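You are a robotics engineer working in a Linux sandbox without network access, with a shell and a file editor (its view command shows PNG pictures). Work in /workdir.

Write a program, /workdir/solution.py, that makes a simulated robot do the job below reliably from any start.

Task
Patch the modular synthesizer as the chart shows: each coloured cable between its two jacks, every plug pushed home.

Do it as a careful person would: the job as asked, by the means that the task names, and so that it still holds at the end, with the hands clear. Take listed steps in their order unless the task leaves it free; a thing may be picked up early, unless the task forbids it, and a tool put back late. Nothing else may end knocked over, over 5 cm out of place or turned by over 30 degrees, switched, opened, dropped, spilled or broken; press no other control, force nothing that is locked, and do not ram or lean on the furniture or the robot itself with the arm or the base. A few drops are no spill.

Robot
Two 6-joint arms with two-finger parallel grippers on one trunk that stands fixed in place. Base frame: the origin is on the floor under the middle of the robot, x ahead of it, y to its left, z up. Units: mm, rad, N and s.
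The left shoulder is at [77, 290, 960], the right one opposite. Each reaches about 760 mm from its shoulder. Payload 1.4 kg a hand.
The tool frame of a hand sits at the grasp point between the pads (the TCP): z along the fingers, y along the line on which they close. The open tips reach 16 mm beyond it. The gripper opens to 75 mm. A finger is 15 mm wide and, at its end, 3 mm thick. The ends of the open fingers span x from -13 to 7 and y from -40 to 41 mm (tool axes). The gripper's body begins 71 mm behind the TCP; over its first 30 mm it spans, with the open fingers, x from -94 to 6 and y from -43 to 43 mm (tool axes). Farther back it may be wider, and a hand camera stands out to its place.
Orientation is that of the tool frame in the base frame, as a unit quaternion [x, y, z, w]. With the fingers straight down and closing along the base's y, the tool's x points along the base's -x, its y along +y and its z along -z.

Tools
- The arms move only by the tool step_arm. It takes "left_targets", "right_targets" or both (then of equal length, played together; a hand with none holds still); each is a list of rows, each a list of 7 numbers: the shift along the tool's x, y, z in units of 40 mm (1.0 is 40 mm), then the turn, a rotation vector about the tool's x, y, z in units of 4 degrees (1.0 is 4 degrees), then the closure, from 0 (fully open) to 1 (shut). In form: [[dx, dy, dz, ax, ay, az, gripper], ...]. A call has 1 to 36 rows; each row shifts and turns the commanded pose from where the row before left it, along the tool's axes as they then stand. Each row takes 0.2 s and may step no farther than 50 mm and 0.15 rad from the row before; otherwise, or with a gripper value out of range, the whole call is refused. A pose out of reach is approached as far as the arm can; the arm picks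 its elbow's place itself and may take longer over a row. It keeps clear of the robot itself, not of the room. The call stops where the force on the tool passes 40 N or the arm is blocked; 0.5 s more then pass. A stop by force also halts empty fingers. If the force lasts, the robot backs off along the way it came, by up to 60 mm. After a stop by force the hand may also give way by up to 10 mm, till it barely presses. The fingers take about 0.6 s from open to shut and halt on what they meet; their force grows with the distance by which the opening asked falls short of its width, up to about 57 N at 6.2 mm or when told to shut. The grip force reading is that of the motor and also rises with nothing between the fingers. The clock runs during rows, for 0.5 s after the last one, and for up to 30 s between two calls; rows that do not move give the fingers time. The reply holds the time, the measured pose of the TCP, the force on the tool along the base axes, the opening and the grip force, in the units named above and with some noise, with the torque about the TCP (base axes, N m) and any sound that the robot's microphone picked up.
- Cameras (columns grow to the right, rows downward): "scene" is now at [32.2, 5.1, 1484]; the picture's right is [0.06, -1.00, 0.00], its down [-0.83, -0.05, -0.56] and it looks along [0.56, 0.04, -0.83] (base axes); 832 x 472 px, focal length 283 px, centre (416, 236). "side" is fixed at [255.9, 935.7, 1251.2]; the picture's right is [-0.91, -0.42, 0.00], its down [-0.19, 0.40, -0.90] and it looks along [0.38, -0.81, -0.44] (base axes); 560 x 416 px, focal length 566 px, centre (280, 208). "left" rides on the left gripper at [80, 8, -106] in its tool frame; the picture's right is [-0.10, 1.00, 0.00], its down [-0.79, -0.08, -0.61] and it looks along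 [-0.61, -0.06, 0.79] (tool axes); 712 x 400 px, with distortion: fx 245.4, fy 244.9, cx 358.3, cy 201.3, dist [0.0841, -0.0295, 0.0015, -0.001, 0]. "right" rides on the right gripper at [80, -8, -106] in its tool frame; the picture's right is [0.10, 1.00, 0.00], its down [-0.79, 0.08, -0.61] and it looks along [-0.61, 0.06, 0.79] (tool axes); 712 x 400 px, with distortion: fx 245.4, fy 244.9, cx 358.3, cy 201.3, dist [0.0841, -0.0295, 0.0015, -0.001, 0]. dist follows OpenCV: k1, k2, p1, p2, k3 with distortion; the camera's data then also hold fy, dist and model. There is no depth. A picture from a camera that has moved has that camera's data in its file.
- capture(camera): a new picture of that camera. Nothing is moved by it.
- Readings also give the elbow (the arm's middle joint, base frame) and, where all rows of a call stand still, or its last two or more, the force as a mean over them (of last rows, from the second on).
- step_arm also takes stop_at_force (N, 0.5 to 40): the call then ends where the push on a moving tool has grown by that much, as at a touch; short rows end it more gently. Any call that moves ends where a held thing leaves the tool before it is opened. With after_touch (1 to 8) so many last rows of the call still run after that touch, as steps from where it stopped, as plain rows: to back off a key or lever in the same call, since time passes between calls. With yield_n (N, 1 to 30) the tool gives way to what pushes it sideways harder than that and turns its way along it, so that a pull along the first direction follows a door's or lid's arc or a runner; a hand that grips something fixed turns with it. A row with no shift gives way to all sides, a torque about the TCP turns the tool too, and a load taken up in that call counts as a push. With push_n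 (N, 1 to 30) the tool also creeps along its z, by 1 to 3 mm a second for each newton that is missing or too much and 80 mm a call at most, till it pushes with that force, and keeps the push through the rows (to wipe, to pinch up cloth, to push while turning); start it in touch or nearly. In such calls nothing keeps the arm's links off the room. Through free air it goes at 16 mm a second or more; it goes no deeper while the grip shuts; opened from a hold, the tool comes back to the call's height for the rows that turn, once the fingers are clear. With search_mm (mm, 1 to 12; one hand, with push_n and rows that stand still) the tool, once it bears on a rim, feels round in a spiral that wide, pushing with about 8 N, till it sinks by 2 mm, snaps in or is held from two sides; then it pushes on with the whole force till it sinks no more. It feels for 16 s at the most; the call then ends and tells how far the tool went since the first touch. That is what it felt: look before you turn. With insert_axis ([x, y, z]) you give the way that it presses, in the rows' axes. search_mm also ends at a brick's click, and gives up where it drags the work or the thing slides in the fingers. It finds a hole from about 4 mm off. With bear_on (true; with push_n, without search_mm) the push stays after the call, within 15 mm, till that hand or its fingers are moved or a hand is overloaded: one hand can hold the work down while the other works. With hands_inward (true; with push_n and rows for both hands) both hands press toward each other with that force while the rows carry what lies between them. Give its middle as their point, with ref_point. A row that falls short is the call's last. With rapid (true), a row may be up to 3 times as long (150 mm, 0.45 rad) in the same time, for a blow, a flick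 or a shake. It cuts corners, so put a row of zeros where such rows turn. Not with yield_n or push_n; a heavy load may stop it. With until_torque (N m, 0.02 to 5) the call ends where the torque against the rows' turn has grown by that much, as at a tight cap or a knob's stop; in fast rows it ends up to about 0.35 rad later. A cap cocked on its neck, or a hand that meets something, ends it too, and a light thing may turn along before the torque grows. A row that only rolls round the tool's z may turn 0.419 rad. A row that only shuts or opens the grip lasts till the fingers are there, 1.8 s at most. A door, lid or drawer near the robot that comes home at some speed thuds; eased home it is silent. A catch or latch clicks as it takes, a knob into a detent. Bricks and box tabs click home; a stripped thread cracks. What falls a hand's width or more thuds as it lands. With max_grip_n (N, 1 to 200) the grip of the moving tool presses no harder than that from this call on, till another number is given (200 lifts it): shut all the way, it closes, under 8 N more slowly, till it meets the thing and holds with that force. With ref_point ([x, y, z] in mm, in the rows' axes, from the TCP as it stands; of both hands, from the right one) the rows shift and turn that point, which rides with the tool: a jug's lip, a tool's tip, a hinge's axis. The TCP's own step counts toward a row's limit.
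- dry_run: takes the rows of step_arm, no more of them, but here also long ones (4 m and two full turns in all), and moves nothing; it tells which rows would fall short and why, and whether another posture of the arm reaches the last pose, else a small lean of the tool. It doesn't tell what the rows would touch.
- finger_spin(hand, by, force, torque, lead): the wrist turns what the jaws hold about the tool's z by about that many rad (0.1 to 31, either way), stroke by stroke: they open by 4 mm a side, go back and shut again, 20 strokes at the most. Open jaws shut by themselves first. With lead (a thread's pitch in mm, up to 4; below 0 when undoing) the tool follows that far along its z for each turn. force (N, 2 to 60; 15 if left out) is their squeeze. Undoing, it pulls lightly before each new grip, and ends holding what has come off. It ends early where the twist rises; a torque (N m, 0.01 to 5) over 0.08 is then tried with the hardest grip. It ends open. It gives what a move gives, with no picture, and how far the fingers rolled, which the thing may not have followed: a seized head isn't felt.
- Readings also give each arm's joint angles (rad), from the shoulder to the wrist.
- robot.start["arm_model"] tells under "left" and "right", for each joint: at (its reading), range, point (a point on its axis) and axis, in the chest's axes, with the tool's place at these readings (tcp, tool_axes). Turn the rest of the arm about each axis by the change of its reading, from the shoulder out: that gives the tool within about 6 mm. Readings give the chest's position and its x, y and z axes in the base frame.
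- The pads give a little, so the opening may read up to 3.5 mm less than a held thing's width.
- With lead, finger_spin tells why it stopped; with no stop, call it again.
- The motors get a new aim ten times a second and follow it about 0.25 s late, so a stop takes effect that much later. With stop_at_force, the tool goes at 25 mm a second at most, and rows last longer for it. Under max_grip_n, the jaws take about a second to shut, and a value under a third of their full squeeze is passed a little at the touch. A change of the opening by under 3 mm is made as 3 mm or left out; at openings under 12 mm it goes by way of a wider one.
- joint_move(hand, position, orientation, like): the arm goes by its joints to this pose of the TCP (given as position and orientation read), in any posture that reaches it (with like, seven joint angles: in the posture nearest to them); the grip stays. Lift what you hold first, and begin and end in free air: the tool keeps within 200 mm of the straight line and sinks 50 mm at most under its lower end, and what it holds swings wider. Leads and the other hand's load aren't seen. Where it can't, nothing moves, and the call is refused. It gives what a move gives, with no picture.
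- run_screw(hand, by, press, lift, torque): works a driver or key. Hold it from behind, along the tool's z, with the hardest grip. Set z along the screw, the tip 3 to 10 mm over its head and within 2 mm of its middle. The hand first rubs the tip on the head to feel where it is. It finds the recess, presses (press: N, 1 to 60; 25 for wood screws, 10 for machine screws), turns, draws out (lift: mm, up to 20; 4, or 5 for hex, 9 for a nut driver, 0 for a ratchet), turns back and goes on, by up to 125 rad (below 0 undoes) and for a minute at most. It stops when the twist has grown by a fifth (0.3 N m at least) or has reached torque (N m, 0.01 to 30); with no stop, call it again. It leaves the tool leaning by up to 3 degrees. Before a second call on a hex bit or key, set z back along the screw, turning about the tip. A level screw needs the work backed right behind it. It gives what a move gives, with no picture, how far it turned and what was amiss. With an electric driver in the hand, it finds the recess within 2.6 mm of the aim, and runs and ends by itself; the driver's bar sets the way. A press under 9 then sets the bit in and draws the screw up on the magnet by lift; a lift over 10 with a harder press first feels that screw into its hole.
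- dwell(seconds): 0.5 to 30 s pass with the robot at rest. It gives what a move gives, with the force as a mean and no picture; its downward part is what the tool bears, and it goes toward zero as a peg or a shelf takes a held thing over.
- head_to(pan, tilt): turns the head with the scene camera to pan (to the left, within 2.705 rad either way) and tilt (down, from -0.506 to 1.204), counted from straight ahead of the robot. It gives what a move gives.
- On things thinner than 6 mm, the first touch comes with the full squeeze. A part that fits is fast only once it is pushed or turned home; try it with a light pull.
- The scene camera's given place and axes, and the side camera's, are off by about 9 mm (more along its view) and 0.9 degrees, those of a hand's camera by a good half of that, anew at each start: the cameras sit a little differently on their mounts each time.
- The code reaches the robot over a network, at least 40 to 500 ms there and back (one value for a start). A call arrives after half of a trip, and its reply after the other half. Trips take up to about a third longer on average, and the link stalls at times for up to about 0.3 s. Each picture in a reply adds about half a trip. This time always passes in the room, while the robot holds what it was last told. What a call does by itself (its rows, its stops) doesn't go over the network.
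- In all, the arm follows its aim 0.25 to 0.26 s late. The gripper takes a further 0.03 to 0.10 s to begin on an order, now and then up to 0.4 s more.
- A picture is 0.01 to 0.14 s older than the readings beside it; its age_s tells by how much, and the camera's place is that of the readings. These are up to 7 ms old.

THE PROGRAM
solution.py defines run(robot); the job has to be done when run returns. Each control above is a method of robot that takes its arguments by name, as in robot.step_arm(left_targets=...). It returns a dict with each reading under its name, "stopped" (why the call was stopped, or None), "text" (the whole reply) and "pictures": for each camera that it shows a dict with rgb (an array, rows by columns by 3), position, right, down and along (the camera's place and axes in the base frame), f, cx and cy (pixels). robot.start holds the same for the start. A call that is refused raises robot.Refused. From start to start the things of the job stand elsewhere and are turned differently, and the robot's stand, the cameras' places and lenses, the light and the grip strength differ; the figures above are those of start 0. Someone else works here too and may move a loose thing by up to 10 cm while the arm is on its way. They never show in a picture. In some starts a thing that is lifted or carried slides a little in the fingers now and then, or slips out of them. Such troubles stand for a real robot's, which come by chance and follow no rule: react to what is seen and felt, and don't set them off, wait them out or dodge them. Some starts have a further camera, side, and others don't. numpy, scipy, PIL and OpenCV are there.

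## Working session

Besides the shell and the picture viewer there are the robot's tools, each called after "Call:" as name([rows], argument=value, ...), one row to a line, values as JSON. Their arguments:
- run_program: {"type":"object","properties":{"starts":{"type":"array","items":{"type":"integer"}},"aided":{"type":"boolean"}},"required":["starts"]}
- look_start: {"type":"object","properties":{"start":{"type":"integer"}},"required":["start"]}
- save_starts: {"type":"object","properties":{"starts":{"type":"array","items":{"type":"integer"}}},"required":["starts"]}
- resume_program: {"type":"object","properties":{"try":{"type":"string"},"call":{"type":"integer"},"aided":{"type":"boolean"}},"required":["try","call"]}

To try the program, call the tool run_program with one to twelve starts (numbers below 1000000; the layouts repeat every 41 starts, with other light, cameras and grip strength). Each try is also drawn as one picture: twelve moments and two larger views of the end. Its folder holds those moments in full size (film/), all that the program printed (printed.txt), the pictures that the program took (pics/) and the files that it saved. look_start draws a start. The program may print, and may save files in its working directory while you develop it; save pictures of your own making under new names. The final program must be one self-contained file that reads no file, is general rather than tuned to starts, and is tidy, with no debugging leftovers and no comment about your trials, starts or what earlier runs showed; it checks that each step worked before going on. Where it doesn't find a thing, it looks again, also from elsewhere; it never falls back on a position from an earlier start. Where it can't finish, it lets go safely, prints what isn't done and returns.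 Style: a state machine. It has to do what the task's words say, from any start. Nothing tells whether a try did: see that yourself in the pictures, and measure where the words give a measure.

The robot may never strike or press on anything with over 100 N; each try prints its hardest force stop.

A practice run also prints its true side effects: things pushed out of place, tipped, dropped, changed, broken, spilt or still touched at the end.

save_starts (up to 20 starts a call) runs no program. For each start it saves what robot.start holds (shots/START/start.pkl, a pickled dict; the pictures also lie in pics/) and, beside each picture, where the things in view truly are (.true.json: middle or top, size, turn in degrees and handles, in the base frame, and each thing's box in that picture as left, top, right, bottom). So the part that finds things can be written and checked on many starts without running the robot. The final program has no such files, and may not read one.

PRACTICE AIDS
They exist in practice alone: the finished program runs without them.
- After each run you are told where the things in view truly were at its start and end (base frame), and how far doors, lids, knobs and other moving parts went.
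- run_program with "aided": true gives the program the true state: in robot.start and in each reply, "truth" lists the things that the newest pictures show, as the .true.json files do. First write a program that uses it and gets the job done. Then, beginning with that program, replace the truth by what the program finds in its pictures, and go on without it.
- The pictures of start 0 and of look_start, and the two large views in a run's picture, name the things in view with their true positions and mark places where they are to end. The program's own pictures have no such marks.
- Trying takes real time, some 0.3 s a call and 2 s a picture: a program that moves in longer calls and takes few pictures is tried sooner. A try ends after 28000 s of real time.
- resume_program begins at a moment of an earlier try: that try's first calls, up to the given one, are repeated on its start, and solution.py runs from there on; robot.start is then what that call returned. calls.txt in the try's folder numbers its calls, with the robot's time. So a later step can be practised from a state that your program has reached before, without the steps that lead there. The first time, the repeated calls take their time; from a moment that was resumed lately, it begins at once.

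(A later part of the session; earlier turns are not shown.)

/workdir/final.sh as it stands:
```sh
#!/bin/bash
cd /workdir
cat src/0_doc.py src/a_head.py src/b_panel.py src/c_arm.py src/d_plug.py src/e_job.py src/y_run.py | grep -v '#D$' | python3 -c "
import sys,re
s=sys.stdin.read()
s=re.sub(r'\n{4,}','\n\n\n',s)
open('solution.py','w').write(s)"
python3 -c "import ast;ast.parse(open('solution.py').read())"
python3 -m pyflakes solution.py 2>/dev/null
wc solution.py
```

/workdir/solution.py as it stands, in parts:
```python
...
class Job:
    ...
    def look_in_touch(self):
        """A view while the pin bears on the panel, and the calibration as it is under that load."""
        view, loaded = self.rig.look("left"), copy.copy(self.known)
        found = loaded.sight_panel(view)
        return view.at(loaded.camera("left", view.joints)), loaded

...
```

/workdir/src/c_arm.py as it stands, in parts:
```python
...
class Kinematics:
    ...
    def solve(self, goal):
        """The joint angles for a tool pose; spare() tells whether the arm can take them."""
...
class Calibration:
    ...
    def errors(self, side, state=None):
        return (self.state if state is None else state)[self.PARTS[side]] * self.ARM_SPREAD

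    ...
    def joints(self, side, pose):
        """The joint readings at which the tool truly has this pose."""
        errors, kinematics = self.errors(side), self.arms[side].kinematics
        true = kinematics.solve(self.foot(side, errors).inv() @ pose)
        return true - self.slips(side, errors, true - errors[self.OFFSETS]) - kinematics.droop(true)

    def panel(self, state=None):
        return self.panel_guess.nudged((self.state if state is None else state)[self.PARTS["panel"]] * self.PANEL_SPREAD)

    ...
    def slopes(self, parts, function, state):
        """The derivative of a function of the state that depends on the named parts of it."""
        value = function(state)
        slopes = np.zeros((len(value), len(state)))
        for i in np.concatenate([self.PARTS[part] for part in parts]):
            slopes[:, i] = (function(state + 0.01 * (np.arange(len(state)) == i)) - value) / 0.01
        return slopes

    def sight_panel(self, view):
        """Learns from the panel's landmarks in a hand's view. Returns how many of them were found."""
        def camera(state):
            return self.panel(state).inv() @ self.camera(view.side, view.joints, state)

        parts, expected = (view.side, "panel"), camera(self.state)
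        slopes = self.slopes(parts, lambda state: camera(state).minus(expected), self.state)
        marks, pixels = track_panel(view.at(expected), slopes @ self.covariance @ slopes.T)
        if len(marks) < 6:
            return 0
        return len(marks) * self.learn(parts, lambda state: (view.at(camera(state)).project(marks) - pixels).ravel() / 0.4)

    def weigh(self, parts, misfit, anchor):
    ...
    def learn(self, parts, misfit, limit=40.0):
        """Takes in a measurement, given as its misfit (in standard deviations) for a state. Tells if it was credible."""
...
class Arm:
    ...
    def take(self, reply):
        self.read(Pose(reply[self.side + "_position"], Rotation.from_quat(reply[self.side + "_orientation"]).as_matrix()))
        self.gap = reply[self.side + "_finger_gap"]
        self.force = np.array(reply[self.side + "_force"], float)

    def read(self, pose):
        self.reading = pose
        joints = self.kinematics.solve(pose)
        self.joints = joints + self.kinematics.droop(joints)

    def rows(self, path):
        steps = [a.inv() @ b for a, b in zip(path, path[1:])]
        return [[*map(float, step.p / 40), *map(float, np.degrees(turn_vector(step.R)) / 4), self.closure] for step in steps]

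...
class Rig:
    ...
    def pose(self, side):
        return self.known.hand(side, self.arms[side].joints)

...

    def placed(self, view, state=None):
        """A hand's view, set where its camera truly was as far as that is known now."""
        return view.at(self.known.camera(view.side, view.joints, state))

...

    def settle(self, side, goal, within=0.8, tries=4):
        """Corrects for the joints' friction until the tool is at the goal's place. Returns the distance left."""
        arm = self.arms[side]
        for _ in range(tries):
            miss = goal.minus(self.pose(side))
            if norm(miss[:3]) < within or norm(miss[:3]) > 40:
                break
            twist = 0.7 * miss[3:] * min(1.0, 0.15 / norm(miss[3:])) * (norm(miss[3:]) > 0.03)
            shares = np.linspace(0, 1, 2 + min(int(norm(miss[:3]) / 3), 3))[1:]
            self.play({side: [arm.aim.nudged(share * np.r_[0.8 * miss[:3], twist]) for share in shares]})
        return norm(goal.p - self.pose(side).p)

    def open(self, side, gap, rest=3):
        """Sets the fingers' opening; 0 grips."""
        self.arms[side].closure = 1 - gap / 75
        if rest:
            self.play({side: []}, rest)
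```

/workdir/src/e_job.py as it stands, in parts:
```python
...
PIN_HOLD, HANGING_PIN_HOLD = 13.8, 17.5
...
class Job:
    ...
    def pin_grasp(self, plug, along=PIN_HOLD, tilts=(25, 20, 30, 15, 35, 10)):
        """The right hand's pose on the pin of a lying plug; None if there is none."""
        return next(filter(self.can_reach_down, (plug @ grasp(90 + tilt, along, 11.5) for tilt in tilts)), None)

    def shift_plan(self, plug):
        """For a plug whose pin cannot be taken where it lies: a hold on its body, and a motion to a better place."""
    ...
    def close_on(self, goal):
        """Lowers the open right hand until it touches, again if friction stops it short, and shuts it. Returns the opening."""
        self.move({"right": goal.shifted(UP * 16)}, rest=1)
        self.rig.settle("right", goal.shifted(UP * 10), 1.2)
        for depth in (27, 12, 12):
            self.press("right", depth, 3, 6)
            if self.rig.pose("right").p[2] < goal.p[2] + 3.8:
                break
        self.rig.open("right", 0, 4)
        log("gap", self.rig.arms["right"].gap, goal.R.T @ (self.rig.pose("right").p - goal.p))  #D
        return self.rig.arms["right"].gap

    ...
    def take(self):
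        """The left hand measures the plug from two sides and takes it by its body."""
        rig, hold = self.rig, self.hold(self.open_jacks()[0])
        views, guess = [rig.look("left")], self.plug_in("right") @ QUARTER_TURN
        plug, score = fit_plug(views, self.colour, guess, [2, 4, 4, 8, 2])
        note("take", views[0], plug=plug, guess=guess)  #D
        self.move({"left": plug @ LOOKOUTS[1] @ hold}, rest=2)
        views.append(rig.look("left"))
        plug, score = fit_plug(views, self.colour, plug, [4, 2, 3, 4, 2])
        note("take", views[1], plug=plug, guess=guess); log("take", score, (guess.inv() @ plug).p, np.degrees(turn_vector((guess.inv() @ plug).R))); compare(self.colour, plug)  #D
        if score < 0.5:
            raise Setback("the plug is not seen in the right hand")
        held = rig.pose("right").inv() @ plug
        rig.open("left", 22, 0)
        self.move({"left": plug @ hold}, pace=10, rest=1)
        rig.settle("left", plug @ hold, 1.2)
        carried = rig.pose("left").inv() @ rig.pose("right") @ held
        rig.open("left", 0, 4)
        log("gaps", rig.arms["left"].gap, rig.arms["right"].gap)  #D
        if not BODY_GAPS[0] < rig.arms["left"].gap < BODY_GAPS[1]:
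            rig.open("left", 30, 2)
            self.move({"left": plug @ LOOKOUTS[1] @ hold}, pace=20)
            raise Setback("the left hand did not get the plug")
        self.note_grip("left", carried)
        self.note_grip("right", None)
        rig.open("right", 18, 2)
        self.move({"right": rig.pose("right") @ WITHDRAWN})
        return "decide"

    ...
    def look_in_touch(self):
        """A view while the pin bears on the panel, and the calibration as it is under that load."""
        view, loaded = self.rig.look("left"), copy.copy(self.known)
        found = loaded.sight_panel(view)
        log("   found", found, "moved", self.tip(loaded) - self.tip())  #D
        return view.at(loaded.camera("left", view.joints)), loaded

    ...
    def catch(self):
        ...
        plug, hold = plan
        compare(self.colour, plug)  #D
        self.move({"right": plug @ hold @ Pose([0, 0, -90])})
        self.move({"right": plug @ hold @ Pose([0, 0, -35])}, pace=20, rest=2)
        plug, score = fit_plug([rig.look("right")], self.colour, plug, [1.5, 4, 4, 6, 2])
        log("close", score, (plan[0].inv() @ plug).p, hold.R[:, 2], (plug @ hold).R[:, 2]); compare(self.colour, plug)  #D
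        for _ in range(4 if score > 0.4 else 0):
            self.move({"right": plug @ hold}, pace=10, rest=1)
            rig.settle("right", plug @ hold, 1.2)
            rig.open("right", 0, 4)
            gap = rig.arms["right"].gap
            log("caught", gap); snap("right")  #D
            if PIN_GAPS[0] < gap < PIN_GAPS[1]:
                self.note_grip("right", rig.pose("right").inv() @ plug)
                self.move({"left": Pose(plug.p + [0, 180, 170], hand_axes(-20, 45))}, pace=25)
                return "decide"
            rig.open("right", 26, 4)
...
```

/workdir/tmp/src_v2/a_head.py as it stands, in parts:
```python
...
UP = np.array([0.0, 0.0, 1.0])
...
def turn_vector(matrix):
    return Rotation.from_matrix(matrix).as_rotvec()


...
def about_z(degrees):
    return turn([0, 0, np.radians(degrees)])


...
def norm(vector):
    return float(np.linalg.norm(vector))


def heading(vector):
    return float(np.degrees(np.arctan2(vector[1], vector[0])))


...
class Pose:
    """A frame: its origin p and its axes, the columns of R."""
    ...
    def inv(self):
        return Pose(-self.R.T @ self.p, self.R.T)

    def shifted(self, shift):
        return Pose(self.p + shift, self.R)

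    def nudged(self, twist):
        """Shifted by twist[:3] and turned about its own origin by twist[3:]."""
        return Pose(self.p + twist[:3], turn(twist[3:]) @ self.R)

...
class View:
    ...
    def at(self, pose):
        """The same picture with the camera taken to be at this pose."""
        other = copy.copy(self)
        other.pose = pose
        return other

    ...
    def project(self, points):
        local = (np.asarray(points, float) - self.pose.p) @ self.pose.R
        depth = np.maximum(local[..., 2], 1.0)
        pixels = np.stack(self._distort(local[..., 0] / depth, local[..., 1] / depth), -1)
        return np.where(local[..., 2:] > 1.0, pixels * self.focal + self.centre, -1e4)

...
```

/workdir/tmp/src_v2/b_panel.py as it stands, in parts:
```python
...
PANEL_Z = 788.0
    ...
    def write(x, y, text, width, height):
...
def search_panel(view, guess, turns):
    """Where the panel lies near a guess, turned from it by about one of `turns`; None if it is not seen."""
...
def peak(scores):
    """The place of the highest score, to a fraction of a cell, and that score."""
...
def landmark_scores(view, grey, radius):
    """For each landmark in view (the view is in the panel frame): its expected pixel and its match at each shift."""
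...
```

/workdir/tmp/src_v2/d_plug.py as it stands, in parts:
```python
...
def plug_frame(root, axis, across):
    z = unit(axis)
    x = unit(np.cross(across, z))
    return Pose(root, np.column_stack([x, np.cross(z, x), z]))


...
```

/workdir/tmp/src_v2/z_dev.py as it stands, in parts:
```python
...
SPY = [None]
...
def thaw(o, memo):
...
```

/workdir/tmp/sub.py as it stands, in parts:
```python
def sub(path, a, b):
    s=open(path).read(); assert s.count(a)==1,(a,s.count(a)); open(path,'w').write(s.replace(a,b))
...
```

View /workdir/tmp/a.png

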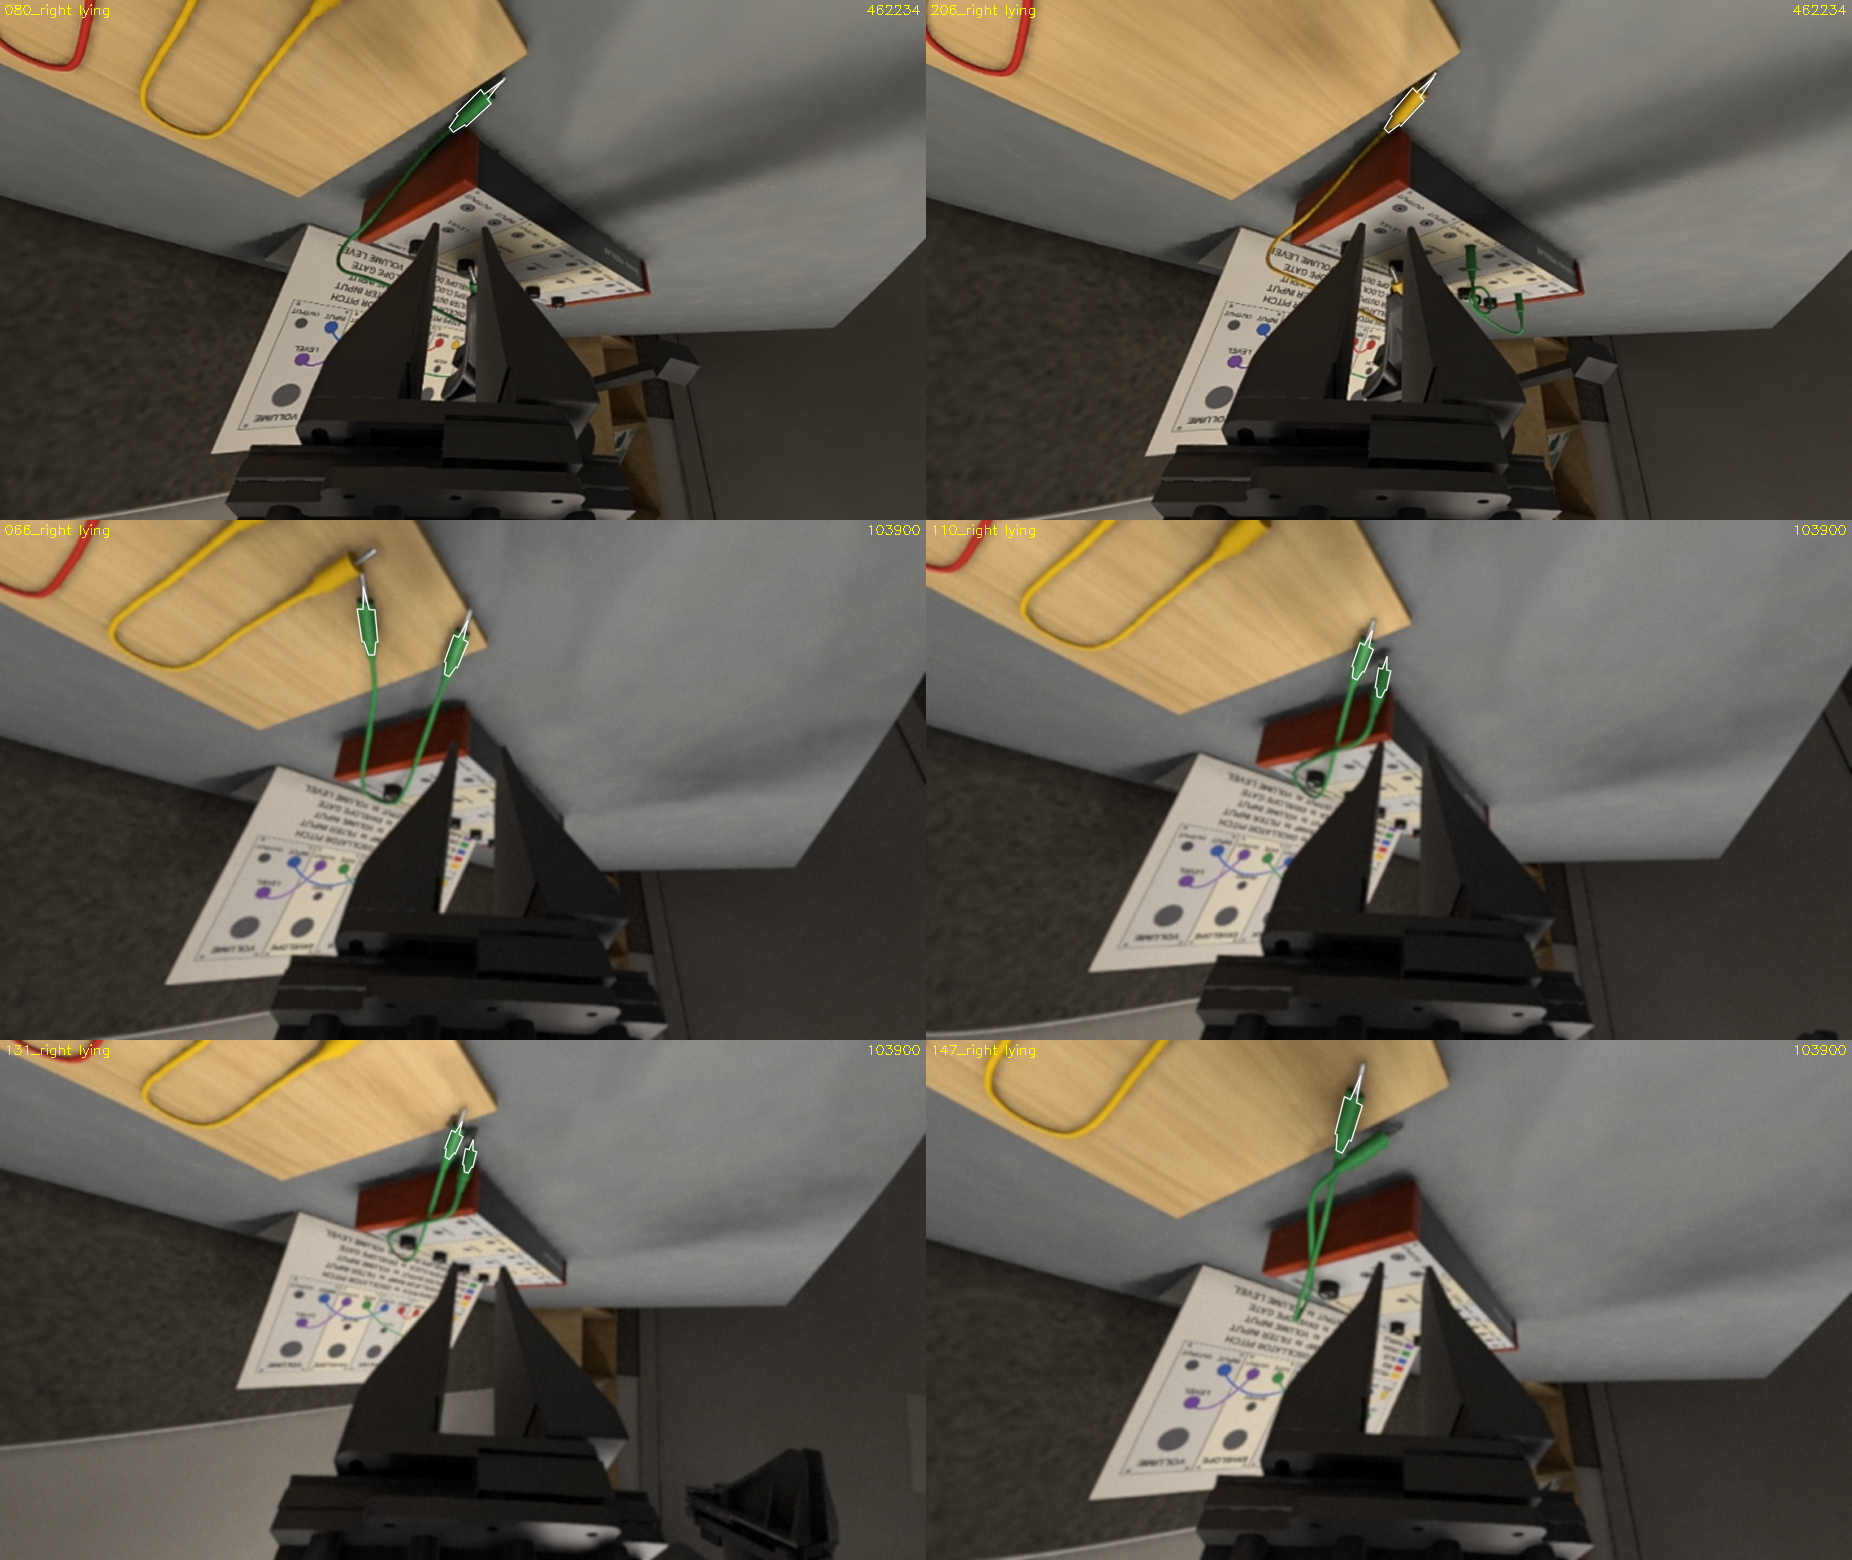

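```bash
cd /workdir && W=150 bash tmp/L 40 462234 37 290 "STATE|state|lying|gap|FAULT|SETBACK|station|--" | head -120; echo; head -60 runs/040_start462234/log.txt | cut -c1-140
```

```text
[39 t81] lying [478.14 122.4 754. ] 179.42 1.0 True
[39 t81] lying [478.35 85.72 754. ] -179.69 1.0 True
[41 t85] lying [476.21 120.76 754. ] 179.48 1.0 True
[41 t85] lying [476.45 84.17 754. ] 179.74 0.99 True
[48 t97] gap 1.9 [-2.25 0.61 -0.31]
[49 t98] FAULT drop right pick 4 4 [466.18 120.48 829.67]
[52 t103] SETBACK pick the plug slipped out of the right hand
[58 t114] lying [475.93 83.49 754. ] 179.58 1.0 True
[58 t114] lying [474.21 126. 753.99] -179.68 0.98 True
[58 t114] lying [535.59 129.89 754.01] 4.89 0.47 True
[65 t125] gap 1.9 [-1.84 1.23 -0.11]
[66 t126] station [518.93 186.28 848.48] [ 0.22 0.84 -0.5 ]
[76 t140] gaps 8.4 1.9
[80 t145] lying [467.89 135.68 754.01] -166.99 0.89 True
[80 t145] lying [528.25 153.14 754.01] 17.58 0.46 True
[80 t145] lying [580.1 161.68 753.99] 13.69 0.46 True
[87 t155] gap 0.0 [-3.44 1.48 -0.93]
[88 t157] SETBACK pick the fingers did not get the pin
[136 t234] station [494.6 100.05 907.81] [ 0.22 0.84 -0.5 ]
[143 t244] gaps 8.7 2.3
[166 t280] lying [474.64 48.62 754.01] 179.68 0.92 True
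[166 t280] lying [474.64 12.47 754. ] 179.61 0.9 True
[166 t280] lying [662.93 15.93 754. ] 12.87 0.62 True
[168 t283] lying [477.08 11.39 754. ] 179.76 0.89 True
[168 t283] lying [477.29 47.72 753.99] 179.5 0.89 True
[168 t283] lying [531.55 6.23 754. ] -177.76 0.42 True
[174 t292] gap 1.9 [-0.94 0.19 -0.57]
[175 t294] station [541.57 90.84 847.77] [ 0.22 0.84 -0.5 ]
[180 t302] FAULT drop right take 1 4 [542.81 87.48 845. ]
[183 t306] SETBACK take the plug slipped out of the right hand
[189 t317] lying [499.42 34.58 754. ] -138.01 0.9 True
[189 t317] lying [478.37 124.7 754. ] -139.29 0.88 True
[189 t317] lying [510.89 150.76 754. ] 177.94 0.53 True
[194 t326] gap 1.9 [-0.02 0.22 -0.28]
[195 t327] station [522.81 183.94 846.96] [ 0.22 0.84 -0.5 ]
[202 t337] gaps 8.4 1.9
[206 t343] lying [466.79 134.59 754. ] -162.93 0.94 True
[206 t343] lying [547.95 161.17 754. ] -165.52 0.48 True
[206 t343] lying [579.06 171.45 754. ] -166.59 0.48 True
[210 t350] gap 0.0 [-1.45 -0.9 -0.73]
[211 t352] SETBACK pick the fingers did not get the pin
[230 t390] SETBACK catch the fingers did not get the hanging plug's pin
[276 t471] station [478.58 236.64 904.62] [ 0.25 0.93 -0.26]
[284 t481] gaps 8.7 2.3

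[0 t0 w0] ===== survey None
[3 t4 w4] panel 0.9 [542.9  342.26 795.11] 8.0
[3 t4 w5] chart 0.78
[3 t4 w5] ===== calibrate None
[21 t43 w24] left 9 [1.16 1.08 1.  ]
[36 t75 w41] right 7 [1.12 1.07 1.  ]
[37 t79 w42] [551.82 340.68 788.  ] 7.59
[37 t79 w42] ===== decide None
[37 t79 w42] ===== find green
[39 t81 w44]    lying [478.14 122.4  754.  ] 179.42 1.0 True
[39 t81 w44]    lying [478.35  85.72 754.  ] -179.69 1.0 True
[39 t81 w44] ===== pick green
[41 t85 w45]    lying [476.21 120.76 754.  ] 179.48 1.0 True
[41 t85 w45]    lying [476.45  84.17 754.  ] 179.74 0.99 True
[48 t97 w49] gap 1.9 [-2.25  0.61 -0.31]
[49 t98 w50] FAULT drop right pick 4 4 [466.18 120.48 829.67]
[52 t103 w52] SETBACK pick the plug slipped out of the right hand
[54 t103 w53] ===== recover green
[56 t110 w55] ===== decide green
[56 t110 w55] ===== pick green
[58 t114 w57]    lying [475.93  83.49 754.  ] 179.58 1.0 True
[58 t114 w57]    lying [474.21 126.   753.99] -179.68 0.98 True
[58 t114 w57]    lying [535.59 129.89 754.01] 4.89 0.47 True
[65 t125 w61] gap 1.9 [-1.84  1.23 -0.11]
[66 t126 w62] ===== decide green
[66 t126 w62] ===== present green
[66 t126 w62] station [518.93 186.28 848.48] [ 0.22  0.84 -0.5 ]
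[67 t130 w66] ===== take green
[70 t132 w69] take 0.98 [ 1.86 -3.06  3.56] [-0.39  0.2   0.  ]
[76 t140 w75] gaps 8.4 1.9
[78 t142 w78] ===== decide green
[78 t142 w78] ===== pick green
[80 t145 w81]    lying [467.89 135.68 754.01] -166.99 0.89 True
[80 t145 w81]    lying [528.25 153.14 754.01] 17.58 0.46 True
[80 t145 w81]    lying [580.1  161.68 753.99] 13.69 0.46 True
[87 t155 w93] gap 0.0 [-3.44  1.48 -0.93]
[88 t157 w94] SETBACK pick the fingers did not get the pin
[90 t157 w96] ===== recover green
[92 t163 w102] ===== decide green
[92 t163 w102] ===== hang green
[97 t174 w114] ===== catch green
[103 t185 w126] hanging [(array([539.12,   3.48, 966.2 ]), array([-0.04, -0.01, -1.  ]), 0.98), (array([539.59,   4.96, 966.04]), array([-0.
[106 t191 w132] close 0.81 [-0.21 -1.5   3.32] [-1.   -0.   -0.09] [0.71 0.71 0.04]
[111 t197 w137] caught 2.3
[113 t202 w142] ===== decide green
[113 t202 w142] ===== carry green
[116 t206 w148] landmarks 22
[116 t206 w148] ===== aim green
[119 t210 w153] landmarks 19
[119 t210 w154] aim 1.0 [ 0.    0.03 -1.17]
[120 t212 w155] ===== touch green
[122 t214 w159]    found 18 moved [-0.23  0.09 -0.21]
[122 t214 w159] TOUCH [ 0.55  0.04 -0.48] [ 1.36  5.51 -0.  ]
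[122 t214 w159] ===== probe green
[130 t223 w169] aimed [ 0. -1.] at [-0.58 -0.65  3.42] pressed [-0.6  -1.32 -6.51]
[130 t223 w169] ===== seat green
[131 t226 w172]    # step_arm {'stop_at_force': 17} ['heard: snap', "stopped in row 14 (left hand): the force on the tool changed by as much
[131 t226 w172] seat [ -0.68  -0.67 -14.1 ] [-4.3 -0.3  3.5] True
[132 t229 w175] seat [ -0.64  -0.37 -14.5 ] [-2.9  0.4  8.3] True
[134 t232 w178] ===== verify green
```

```bash
cd /workdir && cat src/z_dev.py | cut -c1-220; ls tmp | tr '\n' ' '; cat tmp/sub.py
```

```text
# ---------------------------------------------------------------- development harness
import pickle, time, os
np.set_printoptions(precision=2, suppress=True, linewidth=200)
KEYS = ('t:', 'left_', 'right_', 'chest', 'head', 'left joints', 'right joints')
class Spy:
    def __init__(s, robot, n=0): s.r = robot; s.n = n; s.start = robot.start; s.Refused = robot.Refused; s.t0 = time.time(); s.truth = None; s.t = 0
    def __getattr__(s, name):
        def call(**kw):
            r = getattr(s.r, name)(**kw); s.n += 1; s.truth = r.get('truth', s.truth); s.t = r.get('t', s.t)
            for c, pic in (r.get('pictures') or {}).items():
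                import json
                cv2.imwrite('p_%03d_%s.png' % (s.n, c), pic['rgb'][..., ::-1], [cv2.IMWRITE_PNG_COMPRESSION, 1])
                json.dump({k: np.asarray(v).tolist() for k, v in pic.items() if k != 'rgb'}, open('p_%03d_%s.json' % (s.n, c), 'w'))
            notes = [l for l in r['text'].split('\n') if l and not l.startswith(KEYS) and not l.startswith('stops so far')]
            if name != 'capture' and notes and not (len(notes) == 1 and 'as much as was asked' in notes[0]): log('   #', name, {k: v for k, v in kw.items() if 'targets' not in k}, [n[:330] for n in notes])
            return r
        return call
SPY = [None]
def log(*a):
    with open('log.txt', 'a') as f: print('[%d t%.0f w%.0f]' % (SPY[0].n, SPY[0].t, time.time() - SPY[0].t0), *[round(float(x), 2) if isinstance(x, (float, np.floating)) else x for x in a], file=f)
def freeze(o, memo):
    if isinstance(o, Spy): return ('@spy',)
    if isinstance(o, dict): return {k: freeze(v, memo) for k, v in o.items() if k != 'sightings'}
    if isinstance(o, (list, tuple, set)): return type(o)(freeze(v, memo) for v in o)
    if type(o).__name__ in globals() and hasattr(o, '__dict__') and not isinstance(o, np.ndarray):
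        if id(o) in memo: return ('@ref', id(o))
        memo[id(o)] = 1; return ('@obj', id(o), type(o).__name__, freeze(o.__dict__, memo))
    return o
def thaw(o, memo):
    if isinstance(o, tuple) and o and isinstance(o[0], str) and o[0][:1] == '@':
        if o[0] == '@spy': return SPY[0]
        if o[0] == '@ref': return memo[o[1]]
        x = memo[o[1]] = object.__new__(globals()[o[2]]); x.__dict__.update(thaw(o[3], memo))
        if o[2] == 'Calibration': x.sightings = []
        return x
    if isinstance(o, dict): return {k: thaw(v, memo) for k, v in o.items()}
    if isinstance(o, (list, tuple, set)): return type(o)(thaw(v, memo) for v in o)
    return o
def checkpoint(job, state):
    log('=====', state, job.colour); pickle.dump((SPY[0].n, state, freeze(job, {})), open('ck_%03d_%s.pk' % (SPY[0].n, state), 'wb'))
def note(tag, view, **kw):
    pickle.dump(dict(tag=tag, n=SPY[0].n, side=getattr(view, 'side', 'scene'), pose=(view.pose.p, view.pose.R), **freeze(kw, {})), open('v_%03d_%s.pk' % (SPY[0].n, tag), 'wb'))
def snap(*cams):
    for c in cams or ('side',):
        try: SPY[0].capture(camera=c)
        except SPY[0].Refused: pass
def true_plugs(col):
    out = []
    for t in SPY[0].truth or []:
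        if t['name'] == col + ' mini plug':
            y = np.radians(t['yaw']); a = np.radians(t['tilt']); ax = -np.array([-np.sin(a) * np.sin(y), np.sin(a) * np.cos(y), np.cos(a)])
            out.append((np.array(t['centre']) + 11 * ax, ax))
    return out
def compare(col, P):
    T = [t for t in SPY[0].truth or [] if t['name'] == col + ' mini plug']
    if T:
        c = P([0, 0, -11]); t = min(T, key=lambda t: norm(t['centre'] - c)); e = t['centre'] - c
        log('   truth-est', e, 'in plug frame', P.R.T @ e, 'tilt', t['tilt'], 'est %.0f' % np.degrees(np.arccos(-P.R[2, 2])))
_play = Rig.play
def play(self, paths, rest=0, **kw):
    r = _play(self, paths, rest, **kw)
    if VERBOSE: log('     lag', *[(h[0], np.round(e[:3], 1).tolist(), np.round(np.degrees(e[3:]), 1).tolist(), self.arms[h].force.tolist()) for h in paths for e in [self.arms[h].reading.minus(self.arms[h].aim)]])
    return r
Rig.play = play
VERBOSE = False
def run(robot):
    spy = SPY[0] = Spy(robot)
    if robot.start.get('t', 99) > 0.5:
        spy.n, state, frozen = pickle.load(open(RESUME, 'rb')); job = thaw(frozen, {}); state = RESUME_STATE or state
    else: job, state = Job(spy), 'survey'
    job.work(state)

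D20.pk D3.pk L a.png b.png base0.py base1.py c1.py c2.py c3.py c4.py c_arm_old.py cal1.py cal2.py cal3.py cast.py cast2.py ch.py ch2.py chaos.py charts.pk colrows.pk e_job_v1.py ex.py ex_cal.py ex_geo.py ex_ins.py final_v1.py force_catch.py ik.py kin.py lib.py mm.py mont.py o20.txt o3.txt pr.sh r1.py rect_l0.png rect_l1.png rect_l2.png rect_l3.png refit.py show.py src_v1 src_v2 st1.py st2.py st3.py stat.py sub.py sum.sh t1.py t10.py t11.py t12.py t13.py t14.py t15.py t16.py t2.py t20.py t3.py t4.py t5.py t6.py t7.py t8.py t9.py def sub(path, a, b):
    s=open(path).read(); assert s.count(a)==1,(a,s.count(a)); open(path,'w').write(s.replace(a,b))
E='/workdir/src/e_job.py'; C='/workdir/src/c_arm.py'; D='/workdir/src/d_plug.py'; A='/workdir/src/a_head.py'; B='/workdir/src/b_panel.py'
```

```bash
cd /workdir && cat > tmp/t21.py <<'EOF'
import sys,os
src=''.join(open('/workdir/src/'+f).read() for f in ('a_head.py','b_panel.py','c_arm.py','d_plug.py','e_job.py','z_dev.py'))
exec(src)
def log(*a): pass
SPY[0]=None
n,state,fr=pickle.load(open('/workdir/runs/040_start103900/ck_267_find.pk','rb')); job=thaw(fr,{})
print(job.known.panel().p, heading(job.known.panel().R[:,0]))
def lying(x,y,h,z=754): 
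    ax=about_z(h)[:,0]; return plug_frame([x,y,z],ax,np.cross(ax,UP))
for (x,y) in [(430,91),(430,0),(430,-100),(500,91),(500,0),(500,-100),(560,60),(380,91),(380,-50)]:
    row=''
    for h in range(0,360,15):
        p=lying(x,y,h); row+= 'P' if job.pin_grasp(p) else 's' if job.shift_plan(p) else '.'
    print(x,y,row)
EOF
time python3 tmp/t21.py; python3 tmp/mm.py 2 1.2 40:103900:269 40:103900:281
```

```text
[577.27 354.59 788.  ] -7.295192988852873
430 91 ssssssss..PPPPPPPPPPP..s
430 0 ssssssssPPPPPPPPPPPPPPPs
430 -100 sssssssPPPPPPPPPPPPPPPss
500 91 .s...s......PPPPPPP.....
500 0 ssssssss.PPPPPPPPPPP..ss
500 -100 sssssssPPPPPPPPPPPPPPPss
560 60 ............PPPPP.......
380 91 ssssssssPPPPPPPPPPPPPPPP
380 -50 sssssssPPPPPPPPPPPPPPPPs
real	0m1.955s
user	0m2.083s
sys	0m0.044s
```

View /workdir/tmp/a.png

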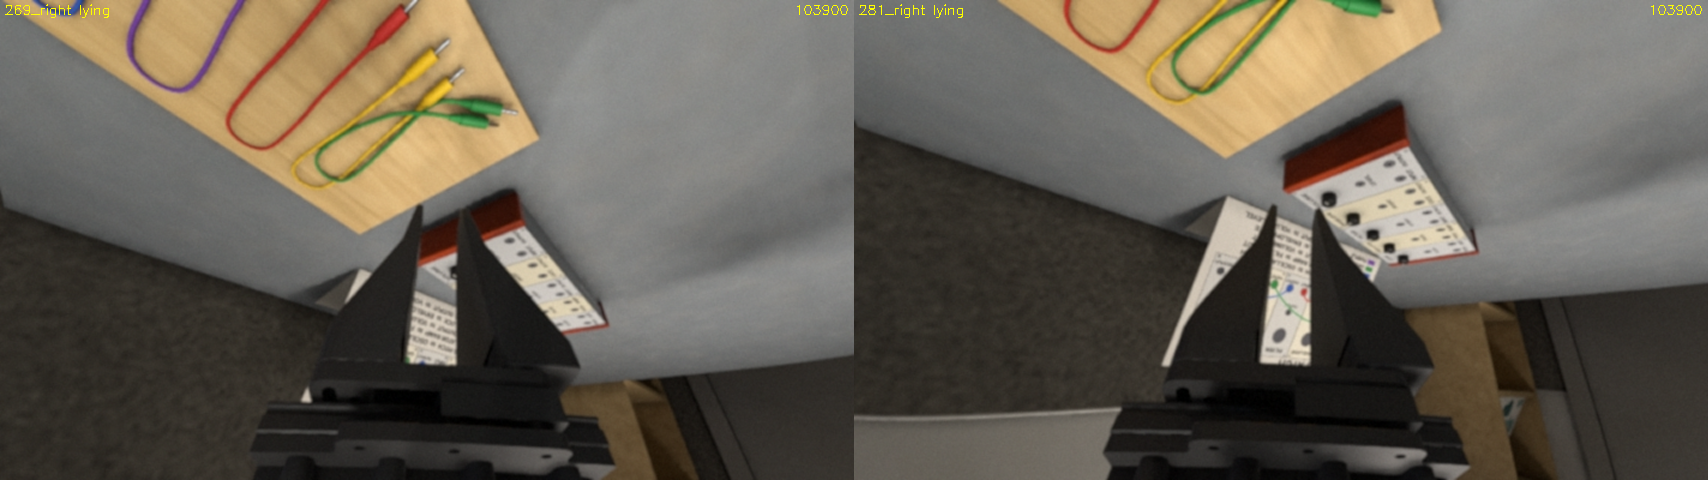

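```bash
cd /workdir && cp -r src tmp/src_v3 && cat > tmp/lint.py <<'EOF'
import ast,sys,re,collections
s=open('solution.py').read(); t=ast.parse(s)
for i,l in enumerate(s.split('\n'),1):
    if len(l)>120: print('long',i,len(l),l.strip()[:200])
    if l.rstrip()!=l: print('trailing',i)
loads=collections.Counter(n.id for n in ast.walk(t) if isinstance(n,ast.Name) and isinstance(n.ctx,ast.Load))
attrs=collections.Counter(n.attr for n in ast.walk(t) if isinstance(n,ast.Attribute) and isinstance(n.ctx,ast.Load))
strs={n.value for n in ast.walk(t) if isinstance(n,ast.Constant) and isinstance(n.value,str)}
for n in ast.walk(t):
    if isinstance(n,ast.FunctionDef):
        if not (loads[n.name] or attrs[n.name] or n.name in strs or n.name.startswith('__') or n.name=='run'): print('unused def',n.name)
        L={m.id for m in ast.walk(n) if isinstance(m,ast.Name) and isinstance(m.ctx,ast.Load)}
        for m in ast.walk(n):
            if isinstance(m,ast.Name) and isinstance(m.ctx,ast.Store) and m.id not in L and m.id!='_': print('unused local',n.name,m.id,m.lineno)
        for a in n.args.args:
            if a.arg not in L and a.arg!='self': print('unused arg',n.name,a.arg)
    if isinstance(n,ast.Attribute) and isinstance(n.ctx,ast.Store) and not attrs[n.attr]: print('unused attr',n.attr,n.lineno)
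for n in t.body:
    if isinstance(n,ast.Assign):
        for m in ast.walk(n):
            if isinstance(m,ast.Name) and isinstance(m.ctx,ast.Store) and not loads[m.id]: print('unused global',m.id)
    if isinstance(n,(ast.Import,ast.ImportFrom)):
        for a in n.names:
            if not loads[a.asname or a.name]: print('unused import',a.name)
import builtins
defined={n.id for n in ast.walk(t) if isinstance(n,ast.Name) and isinstance(n.ctx,ast.Store)}|{n.name for n in ast.walk(t) if isinstance(n,(ast.FunctionDef,ast.ClassDef,ast.ExceptHandler))}|{a.arg for a in ast.walk(t) if isinstance(a,ast.arg)}|{a.asname or a.name for a in ast.walk(t) if isinstance(a,ast.alias)}|set(dir(builtins))
print('undefined',[k for k in loads if k not in defined])
EOF
sed -i 's#python3 -m pyflakes solution.py 2>/dev/null#python3 tmp/lint.py#' final.sh; ./final.sh
```

```text
long 360 121 found = [(mark, pixel, *peak(scores)) for mark, pixel, scores in landmark_scores(view.at(pose), grey, reach)]
long 502 121 return errors[self.OFFSETS] + errors[self.PLAY] + errors[self.GAINS] * (joints - self.arms[side].kinematics.home)
long 522 121 return self.panel_guess.nudged((self.state if state is None else state)[self.PARTS["panel"]] * self.PANEL_SPREAD)
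long 555 123 return len(marks) * self.learn(parts, lambda state: (view.at(camera(state)).project(marks) - pixels).ravel() / 0.4)
long 562 124 return anchor - np.linalg.solve(information, slopes.T @ misfit(anchor) + prior @ (anchor - self.state)), information
long 565 121 """Takes in a measurement, given as its misfit (in standard deviations) for a state. Tells if it was credible."""
long 599 122 self.read(Pose(reply[self.side + "_position"], Rotation.from_quat(reply[self.side + "_orientation"]).as_matrix()))
long 610 125 return [[*map(float, step.p / 40), *map(float, np.degrees(turn_vector(step.R)) / 4), self.closure] for step in steps]
long 657 122 reply = self.robot.step_arm(**{side + "_targets": self.arms[side].rows(part) for side, part in parts.items()},
long 681 123 first, last = kinematics.solve(aim), np.clip(self.known.joints(side, goal), *(kinematics.limits + [0.02, -0.02]).T)
long 822 125 """Plugs with their middle at one of these points and their pin about one of these ways: best first, with their match."""
long 831 121 guesses = [plug_frame(middles[best] + 12 * axis, axis, np.cross(axis, UP)) for axis in (axes[best], -axes[best])]
long 948 121 """The left hand's pose on a plug for this jack, in the plug's frame: the farther the jack, the more it leans."""
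long 959 123 """How far the hand keeps above a level, and off the robot's platform, the synthesizer, its plugs and the chart."""
long 1033 122 panel = search_panel(view, Pose([520 * np.cos(pan), 150 + 520 * np.sin(pan), PANEL_Z]), np.arange(-60, 61, 3))
long 1054 123 seen = np.sum((local[:, 2] > 0) & (np.abs(x) < 1.2) & (y > -0.7) & (y < 0.9 * np.abs(x) - 0.2) & (y < 0.3))
long 1162 127 """Lowers the open right hand until it touches, again if friction stops it short, and shuts it. Returns the opening."""
long 1203 127 gap = self.close_on(self.pin_grasp(plug, along) or self.pin_grasp(plug).shifted(plug.R[:, 2] * (along - PIN_HOLD)))
long 1498 124 """A hanging plug's frame, turned to where the right hand can take its pin, and that hold; None if there is none."""
long 1537 125 """Sets a held plug down on the table, to be taken afresh or left: on the cleared board if its other end is loose."""
long 1585 127 missing = [f"{colour} in {jack}" for colour, jacks in self.patch.items() for jack in jacks if jack not in self.plugged]
long 1586 125 print("The patch is complete." if self.patch and not missing else "Not done: " + (", ".join(missing) or "all of it"))
unused local look_in_touch found 1345
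unused local probe view 1383
unused attr force 601
unused attr weight 900
undefined []
 1591  9405 79618 solution.py
```

```bash
cd /workdir && python3 - <<'EOF'
exec(open('tmp/sub.py').read())
sub(B,'''            found = [(mark, pixel, *peak(scores)) for mark, pixel, scores in landmark_scores(view.at(pose), grey, reach)]
''','''            found = landmark_scores(view.at(pose), grey, reach)
            found = [(mark, pixel, *peak(scores)) for mark, pixel, scores in found]
''')
sub(C,'''        return errors[self.OFFSETS] + errors[self.PLAY] + errors[self.GAINS] * (joints - self.arms[side].kinematics.home)
''','''        travel = joints - self.arms[side].kinematics.home
        return errors[self.OFFSETS] + errors[self.PLAY] + errors[self.GAINS] * travel
''')
sub(C,'''        return self.panel_guess.nudged((self.state if state is None else state)[self.PARTS["panel"]] * self.PANEL_SPREAD)
''','''        state = self.state if state is None else state
        return self.panel_guess.nudged(state[self.PARTS["panel"]] * self.PANEL_SPREAD)
''')
sub(C,'''        """Learns from the panel's landmarks in a hand's view. Returns how many of them were found."""
        def camera(state):
            return self.panel(state).inv() @ self.camera(view.side, view.joints, state)
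''','''        """Learns from the panel's landmarks in a hand's view. Tells whether they were found."""
        def camera(state):
            return self.panel(state).inv() @ self.camera(view.side, view.joints, state)

        def misfit(state):
            return (view.at(camera(state)).project(marks) - pixels).ravel() / 0.4
''')
sub(C,'''        if len(marks) < 6:
            return 0
        return len(marks) * self.learn(parts, lambda state: (view.at(camera(state)).project(marks) - pixels).ravel() / 0.4)
''','''        log("marks", len(marks))  #D
        return len(marks) >= 6 and self.learn(parts, misfit)
''')
sub(C,'''        return anchor - np.linalg.solve(information, slopes.T @ misfit(anchor) + prior @ (anchor - self.state)), information
''','''        gradient = slopes.T @ misfit(anchor) + prior @ (anchor - self.state)
        return anchor - np.linalg.solve(information, gradient), information
''')
sub(C,'''"""Takes in a measurement, given as its misfit (in standard deviations) for a state. Tells if it was credible."""''','''"""Takes in a measurement, given as a state's misfit in standard deviations. Tells if it was credible."""''')
sub(C,'''        self.read(Pose(reply[self.side + "_position"], Rotation.from_quat(reply[self.side + "_orientation"]).as_matrix()))
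''','''        axes = Rotation.from_quat(reply[self.side + "_orientation"]).as_matrix()
        self.read(Pose(reply[self.side + "_position"], axes))
''')
sub(C,'''reply[self.side + "_force"], float)
''','''reply[self.side + "_force"], float)  #D
''')
sub(C,'''        return [[*map(float, step.p / 40), *map(float, np.degrees(turn_vector(step.R)) / 4), self.closure] for step in steps]
''','''        return [np.r_[step.p / 40, np.degrees(turn_vector(step.R)) / 4, self.closure].tolist() for step in steps]
''')
sub(C,'''            reply = self.robot.step_arm(**{side + "_targets": self.arms[side].rows(part) for side, part in parts.items()},
                                        **options)
''','''            targets = {side + "_targets": self.arms[side].rows(part) for side, part in parts.items()}
            reply = self.robot.step_arm(**targets, **options)
''')
sub(C,'''        first, last = kinematics.solve(aim), np.clip(self.known.joints(side, goal), *(kinematics.limits + [0.02, -0.02]).T)
''','''        first = kinematics.solve(aim)
        last = np.clip(self.known.joints(side, goal), *(kinematics.limits + [0.02, -0.02]).T)
''')
sub(C,'''    def placed(self, view, state=None):''','''    def placed(self, view):''')
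sub(C,'''        return view.at(self.known.camera(view.side, view.joints, state))''','''        return view.at(self.known.camera(view.side, view.joints))''')
sub(C,'''    def settle(self, side, goal, within=0.8, tries=4):
        """Corrects for the joints' friction until the tool is at the goal's place. Returns the distance left."""''','''    def settle(self, side, goal, within=1.2, tries=4):
        """Corrects for the joints' friction until the tool is at the goal's place."""''')
sub(C,'''        return norm(goal.p - self.pose(side).p)
''','')
sub(D,'''"""Plugs with their middle at one of these points and their pin about one of these ways: best first, with their match."""''','''"""The plugs, best first and each with its match, that lie at one of these middles and point one of these ways."""''')
sub(D,'''        guesses = [plug_frame(middles[best] + 12 * axis, axis, np.cross(axis, UP)) for axis in (axes[best], -axes[best])]
''','''        guesses = [plug_frame(middles[best] + 12 * way, way, np.cross(way, UP)) for way in (axes[best], -axes[best])]
''')
s=open(E).read()
s=s.replace('rig.settle("left", plug @ hold, 1.2)','rig.settle("left", plug @ hold)').replace('rig.settle("right", plug @ hold, 1.2)','rig.settle("right", plug @ hold)').replace('goal.shifted(UP * 10), 1.2)','goal.shifted(UP * 10))')
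open(E,'w').write(s)
sub(E,'''"""The left hand's pose on a plug for this jack, in the plug's frame: the farther the jack, the more it leans."""''','''"""The left hand's pose on a plug, in the plug's frame: the farther its jack, the more the hand leans."""''')
sub(E,'''"""How far the hand keeps above a level, and off the robot's platform, the synthesizer, its plugs and the chart."""''','''"""How far the hand keeps off a level, the robot's platform, the synthesizer, its plugs and the chart."""''')
sub(E,'''            panel = search_panel(view, Pose([520 * np.cos(pan), 150 + 520 * np.sin(pan), PANEL_Z]), np.arange(-60, 61, 3))
''','''            ahead = Pose([520 * np.cos(pan), 150 + 520 * np.sin(pan), PANEL_Z])
            panel = search_panel(view, ahead, np.arange(-60, 61, 3))
''')
sub(E,'''                seen = np.sum((local[:, 2] > 0) & (np.abs(x) < 1.2) & (y > -0.7) & (y < 0.9 * np.abs(x) - 0.2) & (y < 0.3))
''','''                clear_of_fingers = y < np.minimum(0.9 * np.abs(x) - 0.2, 0.3)
                seen = np.sum((local[:, 2] > 0) & (np.abs(x) < 1.2) & (y > -0.7) & clear_of_fingers)
''')
sub(E,'''"""Lowers the open right hand until it touches, again if friction stops it short, and shuts it. Returns the opening."""''','''"""Lowers the open right hand until it touches the ground and shuts it. Returns the opening."""''')
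sub(E,'''            gap = self.close_on(self.pin_grasp(plug, along) or self.pin_grasp(plug).shifted(plug.R[:, 2] * (along - PIN_HOLD)))
''','''            hold = self.pin_grasp(plug, along) or self.pin_grasp(plug).shifted(plug.R[:, 2] * (along - PIN_HOLD))
            gap = self.close_on(hold)
''')
sub(E,'''"""A hanging plug's frame, turned to where the right hand can take its pin, and that hold; None if there is none."""''','''"""A hanging plug's frame, turned so that the right hand can take its pin, and that hold; or None."""''')
sub(E,'''"""Sets a held plug down on the table, to be taken afresh or left: on the cleared board if its other end is loose."""''','''"""Sets a held plug down: on the board if its other end is loose, else in front of the synthesizer."""''')
sub(E,'''        missing = [f"{colour} in {jack}" for colour, jacks in self.patch.items() for jack in jacks if jack not in self.plugged]
        print("The patch is complete." if self.patch and not missing else "Not done: " + (", ".join(missing) or "all of it"))
''','''        missing = ", ".join(f"{colour} in {jack}" for colour, jacks in self.patch.items()
                            for jack in jacks if jack not in self.plugged)
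        print("The patch is complete." if self.patch and not missing else f"Not done: {missing or 'the whole patch'}")
''')
sub(E,'''        found = loaded.sight_panel(view)
''','''        loaded.sight_panel(view)
''')
sub(E,'''log("   found", found, "moved"''','''log("   moved"''')
EOF
grep -n "look_in_touch" -A3 src/e_job.py | cut -c1-160
```

```text
493:    def look_in_touch(self):
494-        """A view while the pin bears on the panel, and the calibration as it is under that load."""
495-        view, loaded = self.rig.look("left"), copy.copy(self.known)
496-        loaded.sight_panel(view)
--
506:        view, loaded = self.look_in_touch()
507-        hand = loaded.hand("left", view.joints)
508-        tip = (hand @ self.grips["left"])([0, 0, PIN])
509-        spot = view.on_level(view.project(tip), PANEL_Z)
--
539:        view, loaded = self.look_in_touch()
540-        self.misses.append(self.tip(loaded)[:2])
541-        self.drift += 0.5 * (np.clip(self.misses[-1] - before[:2], -2, 2) - self.drift)
542-        note("miss", view, guess=loaded.hand("left", view.joints) @ self.grips["left"]); log("MISS", self.tip(loaded)); compare(self.colour, loaded.hand("le
```

```bash
cd /workdir && python3 - <<'EOF'
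exec(open('tmp/sub.py').read())
sub(E,'''        view, loaded = self.look_in_touch()
        self.misses.append''','''        _, loaded = self.look_in_touch()
        view = _  #D
        self.misses.append''')
EOF
./final.sh; grep -n "#\|Refused" solution.py | head -60
```

```text
unused attr weight 905
undefined []
 1600  9383 79566 solution.py
16:# ---------------------------------------------------------------- geometry
92:# Hue and its tolerance (degrees), and the saturations between which a pixel comes to count as that colour.
174:# ---------------------------------------------------------------- the synthesizer's panel
175:# Panel frame: origin in the middle of the panel's face, x toward its knobs, y to the left, z up.
373:# ---------------------------------------------------------------- the chart
374:# Chart frame: as the panel's, for the enlarged drawing of the panel on the leaning sheet.
408:# ---------------------------------------------------------------- arms
421:        # The arm is laid out straight ahead with its fingers down; solve() counts from there.
737:# ---------------------------------------------------------------- plugs
738:# Plug frame: origin at the root of the pin, z along the pin, y along the line on which the fingers close on it.
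872:# ---------------------------------------------------------------- the job
876:# The hand's outermost points in the tool frame: fingertips, camera, gripper body and wrist.
879:# At a hand-over the two hands close at right angles; the left one looks from two places on its way to the plug.
883:# How far from the body the right hand takes a lying plug's pin, and a hanging one's.
885:# The fingers' opening on a pin and on a body.
887:# The farthest that a cable's two plugs are taken apart, seen from above.
889:# From a lying plug to where its cable's other plug is handed over.
891:# A place that suits the right hand.
893:# Where the left hand holds a cable up, and about where the free plug then hangs.
895:# A plug is pushed again if it seems to stand out farther than this: from close by, and from afar.
932:            except (Setback, self.robot.Refused) as setback:
939:    # ------------------------------------------------------------ helpers
1029:    # ------------------------------------------------------------ getting to know the scene
1115:    # ------------------------------------------------------------ picking up
1235:            # Drawn forward at the end, the plug has its cable straight behind it and does not spring back.
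1245:    # ------------------------------------------------------------ handing over
1305:    # ------------------------------------------------------------ plugging in
1342:        # From this close, plugs and cables may hide the landmarks; a second attempt relies on the view from higher up.
1449:    # ------------------------------------------------------------ making good
1562:    # ------------------------------------------------------------ finishing
```

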